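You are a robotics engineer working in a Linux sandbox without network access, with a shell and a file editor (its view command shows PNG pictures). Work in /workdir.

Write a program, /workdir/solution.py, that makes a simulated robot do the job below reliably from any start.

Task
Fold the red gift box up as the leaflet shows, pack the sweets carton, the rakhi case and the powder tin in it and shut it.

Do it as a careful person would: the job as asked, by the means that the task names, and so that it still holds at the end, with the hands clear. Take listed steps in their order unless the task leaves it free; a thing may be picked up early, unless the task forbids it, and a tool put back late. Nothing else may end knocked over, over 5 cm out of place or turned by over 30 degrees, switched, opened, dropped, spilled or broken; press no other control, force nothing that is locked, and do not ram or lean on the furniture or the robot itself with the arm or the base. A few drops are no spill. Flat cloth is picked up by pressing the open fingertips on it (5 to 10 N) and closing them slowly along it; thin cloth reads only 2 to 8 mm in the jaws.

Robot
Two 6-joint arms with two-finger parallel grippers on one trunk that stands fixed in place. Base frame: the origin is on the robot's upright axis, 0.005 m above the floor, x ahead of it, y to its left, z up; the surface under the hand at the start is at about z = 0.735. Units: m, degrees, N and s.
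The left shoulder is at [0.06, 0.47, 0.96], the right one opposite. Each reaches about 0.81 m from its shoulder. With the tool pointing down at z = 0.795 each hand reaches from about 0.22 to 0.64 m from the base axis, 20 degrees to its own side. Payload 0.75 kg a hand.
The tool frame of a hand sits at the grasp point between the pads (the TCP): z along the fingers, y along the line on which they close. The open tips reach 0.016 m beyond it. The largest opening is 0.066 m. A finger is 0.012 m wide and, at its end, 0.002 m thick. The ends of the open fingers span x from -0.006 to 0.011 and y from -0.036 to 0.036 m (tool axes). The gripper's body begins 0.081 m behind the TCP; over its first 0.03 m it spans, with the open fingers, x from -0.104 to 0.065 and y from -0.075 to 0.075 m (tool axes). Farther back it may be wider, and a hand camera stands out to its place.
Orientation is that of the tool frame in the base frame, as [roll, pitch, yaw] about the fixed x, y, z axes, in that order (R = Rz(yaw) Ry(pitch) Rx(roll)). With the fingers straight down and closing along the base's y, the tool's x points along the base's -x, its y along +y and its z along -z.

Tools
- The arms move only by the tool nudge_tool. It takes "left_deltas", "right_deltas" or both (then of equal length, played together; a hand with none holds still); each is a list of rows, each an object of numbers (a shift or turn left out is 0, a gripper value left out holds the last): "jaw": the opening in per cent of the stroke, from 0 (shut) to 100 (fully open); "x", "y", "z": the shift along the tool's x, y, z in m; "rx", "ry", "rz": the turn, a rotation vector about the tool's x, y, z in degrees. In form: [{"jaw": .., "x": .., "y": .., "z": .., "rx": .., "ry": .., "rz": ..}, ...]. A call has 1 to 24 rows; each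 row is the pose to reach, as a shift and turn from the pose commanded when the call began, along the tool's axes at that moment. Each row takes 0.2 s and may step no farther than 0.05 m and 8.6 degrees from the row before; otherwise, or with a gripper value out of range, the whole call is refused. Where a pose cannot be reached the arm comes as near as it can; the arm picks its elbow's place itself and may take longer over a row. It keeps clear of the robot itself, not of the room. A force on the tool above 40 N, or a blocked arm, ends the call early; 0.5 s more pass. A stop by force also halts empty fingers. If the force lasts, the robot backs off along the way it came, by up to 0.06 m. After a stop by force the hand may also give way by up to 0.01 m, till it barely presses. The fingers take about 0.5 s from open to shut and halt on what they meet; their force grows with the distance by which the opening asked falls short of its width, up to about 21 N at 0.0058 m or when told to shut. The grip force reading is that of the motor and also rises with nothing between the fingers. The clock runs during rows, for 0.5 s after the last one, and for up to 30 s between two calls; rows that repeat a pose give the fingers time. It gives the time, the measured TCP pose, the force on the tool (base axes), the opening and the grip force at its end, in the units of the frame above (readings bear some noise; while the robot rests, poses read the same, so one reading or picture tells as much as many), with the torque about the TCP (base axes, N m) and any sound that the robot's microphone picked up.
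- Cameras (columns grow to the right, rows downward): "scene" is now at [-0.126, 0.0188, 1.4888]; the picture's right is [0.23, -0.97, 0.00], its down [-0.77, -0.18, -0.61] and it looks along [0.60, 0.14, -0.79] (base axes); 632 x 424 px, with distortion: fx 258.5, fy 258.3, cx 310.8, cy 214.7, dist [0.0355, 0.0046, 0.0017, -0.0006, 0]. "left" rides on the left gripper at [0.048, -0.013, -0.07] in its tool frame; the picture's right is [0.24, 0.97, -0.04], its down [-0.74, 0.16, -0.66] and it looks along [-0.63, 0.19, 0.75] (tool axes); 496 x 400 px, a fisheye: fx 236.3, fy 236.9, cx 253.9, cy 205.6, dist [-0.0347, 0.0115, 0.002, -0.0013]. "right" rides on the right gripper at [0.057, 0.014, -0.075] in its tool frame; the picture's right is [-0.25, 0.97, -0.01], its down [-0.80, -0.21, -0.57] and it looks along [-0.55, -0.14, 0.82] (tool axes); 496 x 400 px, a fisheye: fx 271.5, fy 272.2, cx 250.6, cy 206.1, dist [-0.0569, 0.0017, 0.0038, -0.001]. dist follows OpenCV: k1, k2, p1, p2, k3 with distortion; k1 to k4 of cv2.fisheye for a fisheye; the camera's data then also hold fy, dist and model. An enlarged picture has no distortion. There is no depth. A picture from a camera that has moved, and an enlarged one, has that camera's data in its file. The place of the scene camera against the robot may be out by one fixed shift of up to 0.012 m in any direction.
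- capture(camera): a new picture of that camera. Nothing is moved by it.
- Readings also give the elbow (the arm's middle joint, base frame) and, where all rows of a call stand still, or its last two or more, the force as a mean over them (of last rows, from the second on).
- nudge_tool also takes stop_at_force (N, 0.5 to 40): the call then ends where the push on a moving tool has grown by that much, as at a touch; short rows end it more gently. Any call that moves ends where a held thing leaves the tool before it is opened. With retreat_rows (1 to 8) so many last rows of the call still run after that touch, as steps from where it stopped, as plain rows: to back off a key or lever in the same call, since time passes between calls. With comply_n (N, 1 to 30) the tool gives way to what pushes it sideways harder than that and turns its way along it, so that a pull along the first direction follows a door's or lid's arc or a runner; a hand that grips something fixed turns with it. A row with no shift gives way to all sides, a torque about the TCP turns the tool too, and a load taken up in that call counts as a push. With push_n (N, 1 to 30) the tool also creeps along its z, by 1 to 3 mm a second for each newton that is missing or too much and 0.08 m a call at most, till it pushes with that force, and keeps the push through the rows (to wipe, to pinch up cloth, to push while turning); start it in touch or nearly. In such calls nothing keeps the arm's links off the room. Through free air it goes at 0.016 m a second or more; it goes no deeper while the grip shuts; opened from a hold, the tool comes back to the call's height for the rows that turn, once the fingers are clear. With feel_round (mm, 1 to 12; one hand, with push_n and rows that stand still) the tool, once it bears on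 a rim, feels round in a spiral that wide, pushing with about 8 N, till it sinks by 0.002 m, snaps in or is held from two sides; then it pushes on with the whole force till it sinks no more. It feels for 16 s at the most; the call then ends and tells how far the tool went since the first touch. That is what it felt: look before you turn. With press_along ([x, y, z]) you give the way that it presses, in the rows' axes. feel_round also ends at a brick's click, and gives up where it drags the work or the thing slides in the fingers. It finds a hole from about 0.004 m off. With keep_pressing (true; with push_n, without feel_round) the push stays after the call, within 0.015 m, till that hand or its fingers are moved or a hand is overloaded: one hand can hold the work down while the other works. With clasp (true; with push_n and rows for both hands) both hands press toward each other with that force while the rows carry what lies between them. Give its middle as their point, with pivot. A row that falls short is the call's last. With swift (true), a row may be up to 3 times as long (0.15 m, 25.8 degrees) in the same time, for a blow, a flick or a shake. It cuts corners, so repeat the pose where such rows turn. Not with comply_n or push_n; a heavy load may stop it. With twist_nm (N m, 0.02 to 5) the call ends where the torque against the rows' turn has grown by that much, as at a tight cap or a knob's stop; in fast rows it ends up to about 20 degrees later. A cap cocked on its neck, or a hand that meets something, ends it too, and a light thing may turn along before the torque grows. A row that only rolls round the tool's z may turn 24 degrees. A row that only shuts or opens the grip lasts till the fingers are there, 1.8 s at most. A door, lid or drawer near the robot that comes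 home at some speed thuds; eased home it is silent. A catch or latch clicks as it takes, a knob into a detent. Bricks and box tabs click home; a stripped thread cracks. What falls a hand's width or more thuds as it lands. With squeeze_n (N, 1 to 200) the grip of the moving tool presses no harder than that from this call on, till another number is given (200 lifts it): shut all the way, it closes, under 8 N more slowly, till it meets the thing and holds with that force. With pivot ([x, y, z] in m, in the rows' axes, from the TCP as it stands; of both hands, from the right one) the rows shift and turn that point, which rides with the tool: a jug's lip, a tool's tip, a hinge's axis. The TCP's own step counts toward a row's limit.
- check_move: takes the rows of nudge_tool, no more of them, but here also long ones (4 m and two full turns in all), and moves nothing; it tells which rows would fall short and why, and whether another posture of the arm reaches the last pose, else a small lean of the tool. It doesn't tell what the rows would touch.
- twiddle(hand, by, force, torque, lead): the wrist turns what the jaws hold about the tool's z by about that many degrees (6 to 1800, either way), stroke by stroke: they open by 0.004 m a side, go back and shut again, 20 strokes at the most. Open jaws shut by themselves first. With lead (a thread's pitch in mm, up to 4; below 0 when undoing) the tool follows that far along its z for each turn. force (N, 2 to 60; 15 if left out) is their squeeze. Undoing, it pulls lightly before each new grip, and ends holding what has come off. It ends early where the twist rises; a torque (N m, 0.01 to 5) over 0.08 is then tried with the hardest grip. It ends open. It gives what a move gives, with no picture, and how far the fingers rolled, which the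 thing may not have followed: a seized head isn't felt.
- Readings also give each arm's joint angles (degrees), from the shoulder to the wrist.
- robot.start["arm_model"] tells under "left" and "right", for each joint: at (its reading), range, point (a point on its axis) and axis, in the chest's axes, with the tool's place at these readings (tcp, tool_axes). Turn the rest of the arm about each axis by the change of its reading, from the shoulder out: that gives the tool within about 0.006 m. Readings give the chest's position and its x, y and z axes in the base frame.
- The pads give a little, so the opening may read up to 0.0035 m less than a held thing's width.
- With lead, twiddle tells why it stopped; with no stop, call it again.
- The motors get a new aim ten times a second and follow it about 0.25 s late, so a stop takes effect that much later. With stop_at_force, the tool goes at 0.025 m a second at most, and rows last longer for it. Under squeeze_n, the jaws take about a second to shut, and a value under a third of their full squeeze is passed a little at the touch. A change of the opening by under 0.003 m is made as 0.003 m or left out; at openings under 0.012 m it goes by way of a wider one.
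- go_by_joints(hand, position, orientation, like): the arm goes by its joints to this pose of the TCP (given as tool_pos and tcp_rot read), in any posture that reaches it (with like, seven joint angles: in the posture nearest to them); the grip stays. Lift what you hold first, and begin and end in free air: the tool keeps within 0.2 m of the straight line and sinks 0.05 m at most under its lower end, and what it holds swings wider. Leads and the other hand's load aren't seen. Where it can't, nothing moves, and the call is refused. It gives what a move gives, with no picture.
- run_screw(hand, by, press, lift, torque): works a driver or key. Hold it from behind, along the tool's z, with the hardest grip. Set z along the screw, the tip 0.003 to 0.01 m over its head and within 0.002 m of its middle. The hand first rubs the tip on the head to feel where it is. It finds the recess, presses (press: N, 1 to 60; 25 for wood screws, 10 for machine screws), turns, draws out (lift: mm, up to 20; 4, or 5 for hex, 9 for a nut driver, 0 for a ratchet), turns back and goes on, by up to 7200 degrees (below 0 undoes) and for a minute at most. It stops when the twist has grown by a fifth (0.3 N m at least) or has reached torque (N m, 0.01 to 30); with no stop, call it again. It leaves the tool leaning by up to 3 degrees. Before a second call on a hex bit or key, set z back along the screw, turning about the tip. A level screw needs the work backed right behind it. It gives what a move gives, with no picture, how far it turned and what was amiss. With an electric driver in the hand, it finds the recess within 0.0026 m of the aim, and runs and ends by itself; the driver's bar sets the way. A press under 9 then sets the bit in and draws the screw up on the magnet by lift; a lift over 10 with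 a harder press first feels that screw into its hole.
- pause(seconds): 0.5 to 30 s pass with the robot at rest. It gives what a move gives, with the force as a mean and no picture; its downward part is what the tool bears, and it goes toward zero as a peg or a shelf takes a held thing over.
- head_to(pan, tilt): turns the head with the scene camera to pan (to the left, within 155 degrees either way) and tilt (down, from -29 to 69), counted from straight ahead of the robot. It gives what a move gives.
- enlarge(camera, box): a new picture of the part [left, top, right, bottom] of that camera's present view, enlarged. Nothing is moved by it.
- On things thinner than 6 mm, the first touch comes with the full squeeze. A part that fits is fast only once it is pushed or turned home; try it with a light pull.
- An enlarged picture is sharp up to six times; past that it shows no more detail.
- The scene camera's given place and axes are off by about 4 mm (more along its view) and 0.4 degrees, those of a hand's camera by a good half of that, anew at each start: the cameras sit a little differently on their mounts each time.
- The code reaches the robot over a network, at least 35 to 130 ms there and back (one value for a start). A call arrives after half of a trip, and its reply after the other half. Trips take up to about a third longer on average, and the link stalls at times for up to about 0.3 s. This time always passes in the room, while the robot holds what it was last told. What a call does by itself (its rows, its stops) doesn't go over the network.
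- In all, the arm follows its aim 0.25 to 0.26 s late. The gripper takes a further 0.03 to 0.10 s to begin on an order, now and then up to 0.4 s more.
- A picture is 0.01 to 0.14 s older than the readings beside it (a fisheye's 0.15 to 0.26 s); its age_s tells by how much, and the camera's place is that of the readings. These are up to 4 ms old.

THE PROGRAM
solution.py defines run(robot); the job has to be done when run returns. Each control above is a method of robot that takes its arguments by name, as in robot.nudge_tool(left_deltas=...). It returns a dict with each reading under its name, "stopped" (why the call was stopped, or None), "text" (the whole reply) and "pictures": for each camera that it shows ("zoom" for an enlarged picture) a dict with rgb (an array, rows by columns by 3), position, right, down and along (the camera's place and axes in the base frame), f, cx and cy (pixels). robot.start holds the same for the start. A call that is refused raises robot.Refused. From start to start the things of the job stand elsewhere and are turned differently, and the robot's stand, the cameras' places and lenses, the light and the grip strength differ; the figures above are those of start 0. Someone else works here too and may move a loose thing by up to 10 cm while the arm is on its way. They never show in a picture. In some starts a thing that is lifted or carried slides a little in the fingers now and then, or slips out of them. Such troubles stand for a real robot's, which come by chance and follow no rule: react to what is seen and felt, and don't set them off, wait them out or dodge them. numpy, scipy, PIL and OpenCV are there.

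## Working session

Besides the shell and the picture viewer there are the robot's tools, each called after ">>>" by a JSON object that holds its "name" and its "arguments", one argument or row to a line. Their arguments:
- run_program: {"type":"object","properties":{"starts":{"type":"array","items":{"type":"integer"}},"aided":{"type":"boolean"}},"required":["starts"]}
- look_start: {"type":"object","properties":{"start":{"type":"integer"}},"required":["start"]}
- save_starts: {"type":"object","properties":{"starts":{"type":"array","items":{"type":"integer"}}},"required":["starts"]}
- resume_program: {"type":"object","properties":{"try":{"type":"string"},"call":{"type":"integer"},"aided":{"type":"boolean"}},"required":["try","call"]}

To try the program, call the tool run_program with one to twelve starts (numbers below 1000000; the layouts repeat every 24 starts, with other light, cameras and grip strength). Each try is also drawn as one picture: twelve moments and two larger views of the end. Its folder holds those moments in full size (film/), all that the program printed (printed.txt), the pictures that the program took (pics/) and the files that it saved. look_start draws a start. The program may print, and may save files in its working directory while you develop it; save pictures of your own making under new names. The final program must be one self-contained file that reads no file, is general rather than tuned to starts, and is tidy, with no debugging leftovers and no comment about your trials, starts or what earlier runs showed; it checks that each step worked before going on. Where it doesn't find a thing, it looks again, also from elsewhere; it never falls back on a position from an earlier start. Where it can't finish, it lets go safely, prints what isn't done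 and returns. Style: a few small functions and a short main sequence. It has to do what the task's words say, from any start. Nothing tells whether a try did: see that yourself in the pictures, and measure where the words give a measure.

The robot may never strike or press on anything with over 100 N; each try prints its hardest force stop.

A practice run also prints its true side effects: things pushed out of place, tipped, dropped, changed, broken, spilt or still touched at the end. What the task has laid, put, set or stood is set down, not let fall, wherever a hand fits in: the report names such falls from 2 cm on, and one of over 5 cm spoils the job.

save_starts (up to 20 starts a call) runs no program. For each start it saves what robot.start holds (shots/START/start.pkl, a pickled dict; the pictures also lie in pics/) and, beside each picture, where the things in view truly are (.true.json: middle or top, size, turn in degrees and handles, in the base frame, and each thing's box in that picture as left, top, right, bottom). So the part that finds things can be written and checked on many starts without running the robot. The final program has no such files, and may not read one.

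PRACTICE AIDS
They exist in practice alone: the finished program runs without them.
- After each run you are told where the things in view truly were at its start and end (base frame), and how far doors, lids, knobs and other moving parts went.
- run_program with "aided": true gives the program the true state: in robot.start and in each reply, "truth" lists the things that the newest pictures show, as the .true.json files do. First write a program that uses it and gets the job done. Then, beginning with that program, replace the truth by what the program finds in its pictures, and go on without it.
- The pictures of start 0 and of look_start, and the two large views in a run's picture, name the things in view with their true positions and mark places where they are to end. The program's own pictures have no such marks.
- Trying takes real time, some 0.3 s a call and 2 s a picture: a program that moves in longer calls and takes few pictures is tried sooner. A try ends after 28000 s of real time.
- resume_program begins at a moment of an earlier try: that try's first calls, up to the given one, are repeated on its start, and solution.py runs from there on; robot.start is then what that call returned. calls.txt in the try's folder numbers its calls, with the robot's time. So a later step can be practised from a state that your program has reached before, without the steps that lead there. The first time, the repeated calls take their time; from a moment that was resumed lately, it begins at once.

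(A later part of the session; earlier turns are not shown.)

```bash
cd /workdir && ls && wc -l src/* solution.py && diff <(cat src/*.py) solution.py | head -120
```

```text
dev
dry
fin
lg
ll
lm
mk
old
pics
rs
runs
shots
solution.py
src
start0
tmp
   228 src/a_geom.py
   274 src/b_vision.py
   112 src/b_wares.py
   297 src/c_motion.py
    98 src/d_survey.py
   162 src/e_work.py
   368 src/f_fold.py
   181 src/g_pack.py
    49 src/h_main.py
  1878 solution.py
  3647 total
1769a1770,1878
> import pickle,time,traceback
> np.set_printoptions(precision=1,suppress=True,linewidth=200)
> TN={'front wall':'front','wall top':'rim','inner wall':'inner','back wall':'back','lid':'lid','lid flap':'flap'}
> for a,b in(('left','far'),('right','near')):
>     for c,d in(('side','side'),('front ear','front ear'),('back ear','back ear'),('lid wing','wing')): TN[a+' '+c]=b+' '+d
> def log(*a):
>     with open('log.txt','a') as f: print(*a,file=f)
> def truth_of(r):
>     A={TN[t['name'][13:]]:t['now'] for t in r.get('truth',[]) if t['name'][13:] in TN}
>     b=[t for t in r.get('truth',[]) if t['name']=='red gift box']
>     return A,(b and (*[round(1000*c) for c in b[0]['centre']],round(wrap(b[0]['yaw']+180)),b[0]['tilt']))
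> def overlay(x,v):
>     im=np.ascontiguousarray(v.data['rgb'][...,::-1]);i,px,n,o=visible_edges(x,v)
>     for p,k in zip(px,o): im[int(round(p[1])),int(round(p[0]))]=(255,0,0) if k else (0,255,0)
>     return im
> class Spy:
>     def __init__(s,r): s.r=r;s.start=r.start;s.Refused=r.Refused;s.last=r.start;s.n=0
>     def __getattr__(s,k):
>         def f(**a):
>             s.n+=1;s.last=r=getattr(s.r,k)(**a)
>             for l in r['text'].split('\n'):
>                 if any(w in l for w in('sound','heard','click','thud','short','stopp','microph')): log('  !!',s.n,l[:160])
>             return r
>         return f
> def slim(v): return {k:w for k,w in v.__dict__.items() if k!='rgb'}
> def fat(d): return View(d['camera'],d['data'],d['q'],d['openings'])
> def save(rig,tag=''):
>     d={k:v for k,v in rig.__dict__.items() if k not in('robot','belief','wide','blocks','reply')}
>     pickle.dump(d|{'x':rig.belief.x,'cov':rig.belief.cov,'w':rig.wide and slim(rig.wide),'b':{k:(b.frame,b.size) for k,b in rig.blocks.items()}},open('state%d.pkl'%rig.robot.n,'wb'))
>     if tag: log('== saved',rig.robot.n,tag,'t=%.0f'%rig.reply['time_s'])
> def load(robot,path):
>     rig=Rig(Spy(robot));d=pickle.load(open(path,'rb'));rig.belief.x=d.pop('x');rig.belief.cov=d.pop('cov');rig.wide=fat(d.pop('w'));rig.blocks={k:Block(*b) for k,b in d.pop('b',{}).items()};rig.__dict__.update(d)
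>     rig.robot.n=int(path.split('state')[-1][:-4]);return rig
> def fing(rig,h='right'):
>     T=inv(rig.belief.box)@rig.tip(h);j=rig.opening(h);p=apply(T,[(0,j/2,0),(0,-j/2,0)])
>     return '%s %s w%.1f F%.1f %s'%(p[0],p[1],j,rig.reply[h+'_grasp_force'],np.round(rig.reply[h+'_force']).astype(int))
> def tr(rig,tag,cam,*names):
>     rig.overview() if cam=='scene' else rig.view(cam)
>     A,b=truth_of(rig.robot.last);log('  ',rig.robot.n,tag,{k:round(A[k]) for k in CREASES if k in A and (k in names or names==('',))},b)
> _look,_view,_update=Rig.look,Rig.view,Belief.update
> TRUTHS,SHARES,LAST=[],[],{}
> def view2(rig,*a):
>     v=_view(rig,*a);v.truth=rig.robot.last.get('truth',[]);v.x=rig.belief.x.copy();v.cov=rig.belief.cov.astype('f4');TRUTHS.append(truth_of(rig.robot.last))
>     d=slim(v);d['data']=dict(d['data'],rgb=cv2.imencode('.png',d['data']['rgb'])[1]);pickle.dump(d,open('v%03d.pkl'%rig.robot.n,'wb'));return v
> def update2(b,*a):
>     s=_update(b,*a);SHARES.append(round(float(s),2));return s
> def look2(rig,*cams,**k):
>     TRUTHS.clear();SHARES.clear();bel=rig.belief
>     try: return _look(rig,*cams,**k)
>     finally:
>         A={};b=None
>         for a,bb in TRUTHS: A.update(a);b=bb or b
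>         show=[n for n,v in bel.angles.items() if abs(v-LAST.get(n,0))>3 or abs(A.get(n,v)-v)>4];LAST.update({n:bel.angles[n] for n in show})
>         save(rig);log('   look',rig.robot.n,*SHARES,bel.x[[0,1,5]],b or '',' '.join('%s %.0f/%s'%(n,bel.angles[n],A.get(n,'?')) for n in show))
> Rig.look,Rig.view,Belief.update=look2,view2,update2
> _send0=Rig.send
> def send0(rig,h,rows,**k):
>     d=dict(h=h,cmd=rows[-1][0],aim=rig.aim[h].copy(),push=rig.push[h].copy(),heading=rig.heading[h].copy(),bias=rig.bias[h].copy(),prev=rows[-2][0] if len(rows)>1 else rig.command[h],fn=[f.name for f in traceback.extract_stack()[-7:-1]])
>     try: _send0(rig,h,rows,**k)
>     finally:
>         with open('moves.pkl','ab') as f: pickle.dump(d|dict(n=rig.robot.n,q=rig.q(h),r={k[len(h)+1:]:v for k,v in rig.reply.items() if k.startswith(h)}),f)
> Rig.send=send0
> RESUME,LASTSTEP,TRIES=('091_start32',486,7),99,4
> _let,_grip,_slide,_wait=let_go,Rig.grip,slide,Rig.wait
> def let_go(rig):
>     import sys
>     e=sys.exc_info()
>     if e[1]:
>         log('MISHAP',e[1],[f.name for f in traceback.extract_tb(e[2])][1:]);MIS.extend([1]*(not any(w in str(traceback.extract_tb(e[2])) for w in('rock_side','move_gift'))));save(rig,'mishap')
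>         if len(MIS)>=TRIES: tr(rig,'end','scene','');raise StopIteration
>     _let(rig)
> MIS=[]
> def grip2(rig,h,w,*a):
>     r=_grip(rig,h,w,*a);c=traceback.extract_stack()[-2].name
>     if w==0 or c in('latch','lock_front'): log(' grip',c,h[0],w,fing(rig,h))
>     if c in('latch','lock_front'): tr(rig,'',h,'front','rim','inner')
>     return r
> def gifts(rig): return ' '.join('%s%s%.0f/%s'%(t['name'][0],apply(inv(rig.belief.box),1000*np.array(t['centre'])).round().astype(int),wrap(t['yaw']-rig.belief.x[5]),t.get('tilt')) for t in rig.robot.last.get('truth',[]) if t['name'] in GIFTS)
> _fa=find_again
> def find_again(rig,n):
>     try: _fa(rig,n)
>     finally: log('  found',rig.robot.n,n[0],apply(inv(rig.belief.box),rig.blocks[n].frame[:3,3]).round(),'true',gifts(rig))
> def slide(rig,g,*a): log(' slide',g[:2,3],'%.0f'%bearing(g[:3,0]));_slide(rig,g,*a)
> def wait2(rig,t): _wait(rig,t);log(' wait',fing(rig));tr(rig,'peak','scene',*[n for n,c in zip(CREASES,np.diag(rig.belief.cov)[FOLDS]) if c>30])
> Rig.grip,Rig.wait=grip2,wait2
> TRACE={}
> _send=Rig.send
> def send2(rig,h,*a,**k):
>     _send(rig,h,*a,**k);st=[f for f in traceback.extract_stack() if f.name not in('send2','send0','move','follow','travel','withdraw')][-1]
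>     if st.name in TRACE: log(' .',h[0],fing(rig,h));tr(rig,'','scene',*TRACE[st.name]);save(rig)
> Rig.send=send2
> def run(robot):
>     rig=load(robot,'/workdir/runs/%s/state%d.pkl'%RESUME[:2]) if RESUME else Rig(Spy(robot))
>     with suppress(StopIteration):
>         for k,(w,step,creases) in list(enumerate(STEPS))[RESUME[2] if RESUME else 0:LASTSTEP+1]:
>             if c:=attempt(rig,step,creases): print('stopped',w,c);return
>             save(rig,'next step %d'%(k+1))
>         let_go(rig);tr(rig,'end','scene','')
> _mg,_tuck=move_gift,tuck
> ONCE={}
> def move_gift(rig,name,hand,start,end):
>     if name=='rakhi case' and norm((inv(rig.belief.box)@end)[:2,3])<60 and not ONCE.get('c'):
>         ONCE['c']=1;end=pose(rig.belief.box[:3,1]*12)@end
>     log('move',name,hand,round(lean_of(start)),(inv(rig.belief.box)@start)[:3,3],(inv(rig.belief.box)@end)[:3,3])
>     _mg(rig,name,hand,start,end)
> def tuck(rig):
>     if not ONCE.get('t'):
>         ONCE['t']=1;raise Failed('test')
>     _tuck(rig)
```

>>> {"name": "resume_program", "arguments": {
  "try": "091_start32",
  "call": 486,
  "aided": true
}}

```text
start 32: the program ran to its end; ended at 1255 s after 209 calls; force stops 0; side effects: none; picture: runs/092_start32/film.png
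truly, at the start (base frame, m): red gift box middle [0.395, -0.198, 0.748], turned 165.0 degrees; sweets carton middle [0.522, 0.153, 0.766], turned 173.0 degrees; red gift box inside top [0.394, -0.199, 0.749], turned 165.0 degrees; rakhi case middle [0.484, 0.073, 0.766], turned 62.0 degrees; powder tin middle [0.455, 0.012, 0.767], turned 75.0 degrees; red gift box right side middle [0.281, -0.169, 0.748], turned to -0.0 degrees (shut 90.0, open 0.0); red gift box right back ear middle [0.257, -0.265, 0.748], turned to 0.0 degrees (shut 90.0, open 0.0); red gift box right front ear middle [0.307, -0.07, 0.748], turned to -0.0 degrees (shut 90.0, open 0.0); red gift box back wall middle [0.369, -0.295, 0.748], turned to 0.0 degrees (shut 90.0, open 0.0); red gift box front wall middle [0.42, -0.1, 0.748], turned to -0.0 degrees (shut 90.0, open 0.0); red gift box wall top middle [0.427, -0.073, 0.748], turned to -0.0 degrees (shut 90.0, open 0.0); red gift box right lid wing middle [0.24, -0.366, 0.748], turned to -0.0 degrees (shut 90.0, open 0.0); red gift box inner wall middle [0.434, -0.046, 0.748], turned to -0.0 degrees (shut 90.0, open 0.0); red gift box lid middle [0.345, -0.389, 0.748], turned to -0.1 degrees (shut 90.0, open 0.0); small project board middle [0.491, 0.072, 0.753], turned -25.0 degrees; red gift box left side middle [0.508, -0.227, 0.748], turned to 0.0 degrees (shut 90.0, open 0.0)
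truly, at the end (base frame, m): red gift box middle [0.384, -0.234, 0.748], turned -173.0 degrees; sweets carton middle [0.39, -0.27, 0.759], turned 7.0 degrees; red gift box inside top [0.384, -0.236, 0.749], turned -173.0 degrees; rakhi case middle [0.349, -0.209, 0.758], turned 7.0 degrees; powder tin middle [0.416, -0.203, 0.759], turned 126.0 degrees; red gift box right back ear middle [0.33, -0.314, 0.774], turned to 89.5 degrees (shut 90.0, open 0.0); red gift box back wall middle [0.393, -0.309, 0.774], turned to 87.7 degrees (shut 90.0, open 0.0); red gift box right lid wing middle [0.297, -0.247, 0.781], turned to 88.7 degrees (shut 90.0, open 0.0); red gift box right side middle [0.293, -0.246, 0.774], turned to 89.5 degrees (shut 90.0, open 0.0); red gift box left back ear middle [0.456, -0.298, 0.774], turned to 89.5 degrees (shut 90.0, open 0.0); red gift box lid middle [0.384, -0.24, 0.801], turned to 91.7 degrees (shut 90.0, open 0.0)
truly, parts that move: red gift box right side turns from 90 (shut) to 0 (open) degrees: -0 at the start, -0 to 144 on the way, 89.5 at the end; red gift box right back ear turns from 90 (shut) to 0 (open) degrees: 0 at the start, -12.9 to 143.6 on the way, 89.5 at the end; red gift box right front ear turns from 90 (shut) to 0 (open) degrees: -0 at the start, -12.9 to 142.3 on the way, 89.6 at the end; red gift box back wall turns from 90 (shut) to 0 (open) degrees: 0 at the start, -2.4 to 90.5 on the way, 87.7 at the end; red gift box front wall turns from 90 (shut) to 0 (open) degrees: -0 at the start, -0.9 to 90.5 on the way, 89.5 at the end; red gift box wall top turns from 90 (shut) to 0 (open) degrees: -0 at the start, -4.3 to 95.5 on the way, 93.6 at the end; red gift box right lid wing turns from 90 (shut) to 0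 (open) degrees: -0 at the start, -1.5 to 150.5 on the way, 88.7 at the end; red gift box inner wall turns from 90 (shut) to 0 (open) degrees: -0 at the start, -0.7 to 128.5 on the way, 85.6 at the end
```

```bash
cd /workdir && ./ll 092 200; cat runs/092_start32/printed.txt
```

```text
 look 487 0.69 [ 312.6 -276.7 12.1] (313, -278, 748, 12, 0) front 89/? rim 90/94.2 inner 90/85.0 back 36/35.4 lid 9/7.2 flap 63/60.9 fs 92/89.7 ffe 89/? fbe 85/86.3 fwing 90/86.8 ns 88/89.7 nfe 89/? n
 found 488 s [293. 376. 8.] true s[294 375 19]160/0 r[240 306 18]49/0 p[199 253 18]62/0
 found 489 r [237. 307. 8.] true s[294 375 19]160/0 r[240 306 18]49/0 p[199 253 18]62/0
 found 490 p [198. 253. 8.] true s[294 375 19]160/0 r[240 306 18]49/0 p[199 253 18]62/0
move sweets carton left 12 [293.2 375.8 13.1] [ 68.1 186.6 4.8]
 grip move_gift l 0 [299.3 402.4 9.1] [282.8 356.8 8.9] w48.5 F15.9 [-2 1 3]
 found 509 s [ 69. 187. 0.] true s[ 70 186 10]123/0 r[241 305 18]49/0 p[200 252 18]62/0
 found 510 r [238. 307. 8.] true s[ 70 186 10]123/0 r[241 305 18]49/0 p[200 252 18]62/0
 found 511 p [199. 253. 8.] true s[ 70 186 10]123/0 r[241 305 18]49/0 p[200 252 18]62/0
move sweets carton right 0 [ 69.3 186.8 4. ] [ 0. -36. 5.5]
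 grip move_gift r 0 [ 51. 171.7 2.7] [ 91.8 197.9 2.6] w48.5 F14.7 [-4 -5 4]
 found 530 s [ 1. -37. 2.] true s[ 1 -37 12]-0/0 r[242 305 18]49/0 p[200 252 18]62/0
 found 531 r [238. 306. 8.] true s[ 1 -37 12]-0/0 r[242 305 18]49/0 p[200 252 18]62/0
 found 532 p [199. 252. 8.] true s[ 1 -37 12]-0/0 r[242 305 18]49/0 p[200 252 18]62/0
move rakhi case left 12 [238.3 306.2 13.2] [ 73.3 205.8 4.8]
 grip move_gift l 0 [262.9 291.5 12.9] [220. 329. 13.4] w57.0 F12.3 [-2 3 4]
 found 552 s [ 1. -37. 2.] true s[ 1 -37 12]-0/0 r[ 76 200 9]124/0 p[200 251 18]62/0
 found 553 r [ 74. 202. 0.] true s[ 1 -37 12]-0/0 r[ 76 200 9]124/0 p[200 251 18]62/0
 found 554 p [200. 252. 8.] true s[ 1 -37 12]-0/0 r[ 76 200 9]124/0 p[200 251 18]62/0
move rakhi case right 0 [ 74.3 202.3 4. ] [-30. 39. 5.5]
 grip move_gift r 0 [ 58.3 222.8 1.1] [ 90.1 175.5 1.1] w57.0 F12.6 [-1 -1 4]
 found 572 s [ 1. -37. 2.] true s[ 1 -38 12]-0/0 r[-31 34 11]-0/0 p[200 251 18]62/0
 found 573 r [-33. 35. 2.] true s[ 1 -38 12]-0/0 r[-31 34 11]-0/0 p[200 251 18]62/0
 found 574 p [199. 252. 8.] true s[ 1 -38 12]-0/0 r[-31 34 11]-0/0 p[200 251 18]62/0
move rakhi case right 12 [-32.7 35.2 6.3] [-30. 27. 6.3]
 grip move_gift r 0 [-61.1 33.4 5. ] [-4.1 32.4 4.9] w57.0 F12.3 [-4 -2 5]
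 found 596 s [ 1. -37. 2.] true s[ 1 -38 12]-0/0 r[-33 28 11]1/0 p[200 251 18]62/0
 found 597 r [-33. 30. 2.] true s[ 1 -38 12]-0/0 r[-33 28 11]1/0 p[200 251 18]62/0
 found 598 p [199. 252. 8.] true s[ 1 -38 12]-0/0 r[-33 28 11]1/0 p[200 251 18]62/0
move powder tin right 12 [199.4 252. 13.2] [36. 27. 6.3]
 grip move_gift r 0 [186.8 269.7 10.6] [210.5 232.6 10.7] w44.0 F12.8 [-4 -6 3]
 found 616 s [ 0. -36. 2.] true s[ 1 -37 12]-1/0 r[-33 28 11]0/0 p[35 27 12]118/0
 found 617 r [-34. 29. 2.] true s[ 1 -37 12]-1/0 r[-33 28 11]0/0 p[35 27 12]118/0
 found 618 p [36. 27. 2.] true s[ 1 -37 12]-1/0 r[-33 28 11]0/0 p[35 27 12]118/0
== saved 618 next step 8 t=1106
MISHAP test [shut, tuck]
== saved 618 mishap t=1106
 look 619 0.78 [ 313.2 -276.6 12.6] (313, -278, 748, 12, 0) back 33/35.3 nwing 87/89.6
 look 622 0.7 [ 313.1 -276.8 12.7] (313, -278, 748, 12, 0) rim 89/94.2 inner 91/85.0
 slide [ 313.1 -276.8] 13
 look 626 0.75 [ 313.1 -276.7 12.6] (313, -278, 748, 12, 0) rim 89/94.2 inner 91/85.0
 look 633 0.74 [ 312.9 -277.6 13. ] (313, -279, 748, 13, 0) rim 89/94.2 inner 91/85.0
 slide [ 353.9 -277.6] 17
 look 636 0.74 [ 313.1 -277.6 12.9] (313, -279, 748, 13, 0) rim 89/94.2 inner 91/85.0
 look 643 0.73 [ 354.6 -278.3 16.9] (354, -279, 748, 17, 0) rim 89/94.2 inner 91/85.0
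 slide [ 354.6 -278.3] 17
 look 647 0.69 [ 354.4 -278.4 16.9] (354, -279, 748, 17, 0) rim 89/94.2 inner 91/85.0
 look 654 0.65 [ 353.2 -277.7 17. ] (353, -278, 748, 17, 0) rim 89/94.2 inner 91/85.0
 slide [ 382.5 -233.1] 8
 look 658 0.75 [ 353.1 -277.7 17. ] (353, -278, 748, 17, 0) rim 89/94.2 inner 91/85.0
 look 665 0.77 [ 383.9 -233.7 7.7] (384, -235, 748, 8, 0) rim 89/94.2 inner 91/85.0
 look 668 0.75 [ 383.9 -233.6 7.7] (384, -235, 748, 8, 0) rim 89/94.2
 look 672 0.77 [ 384.1 -233.5 7.7] (384, -235, 748, 8, 0) rim 89/94.2 inner 91/85.0
 look 688 0.79 [ 385.4 -233.6 7.4] (384, -234, 748, 7, 0) rim 89/93.6 inner 91/85.6 back 88/87.7 lid 91/91.7 flap 89/88.0 fbe 90/89.5
== saved 690 next step 9 t=1242
 695 end {back 88, lid 92, fbe 90, ns 90, nbe 90, nwing 89} (384, -234, 748, 7, 0)
```

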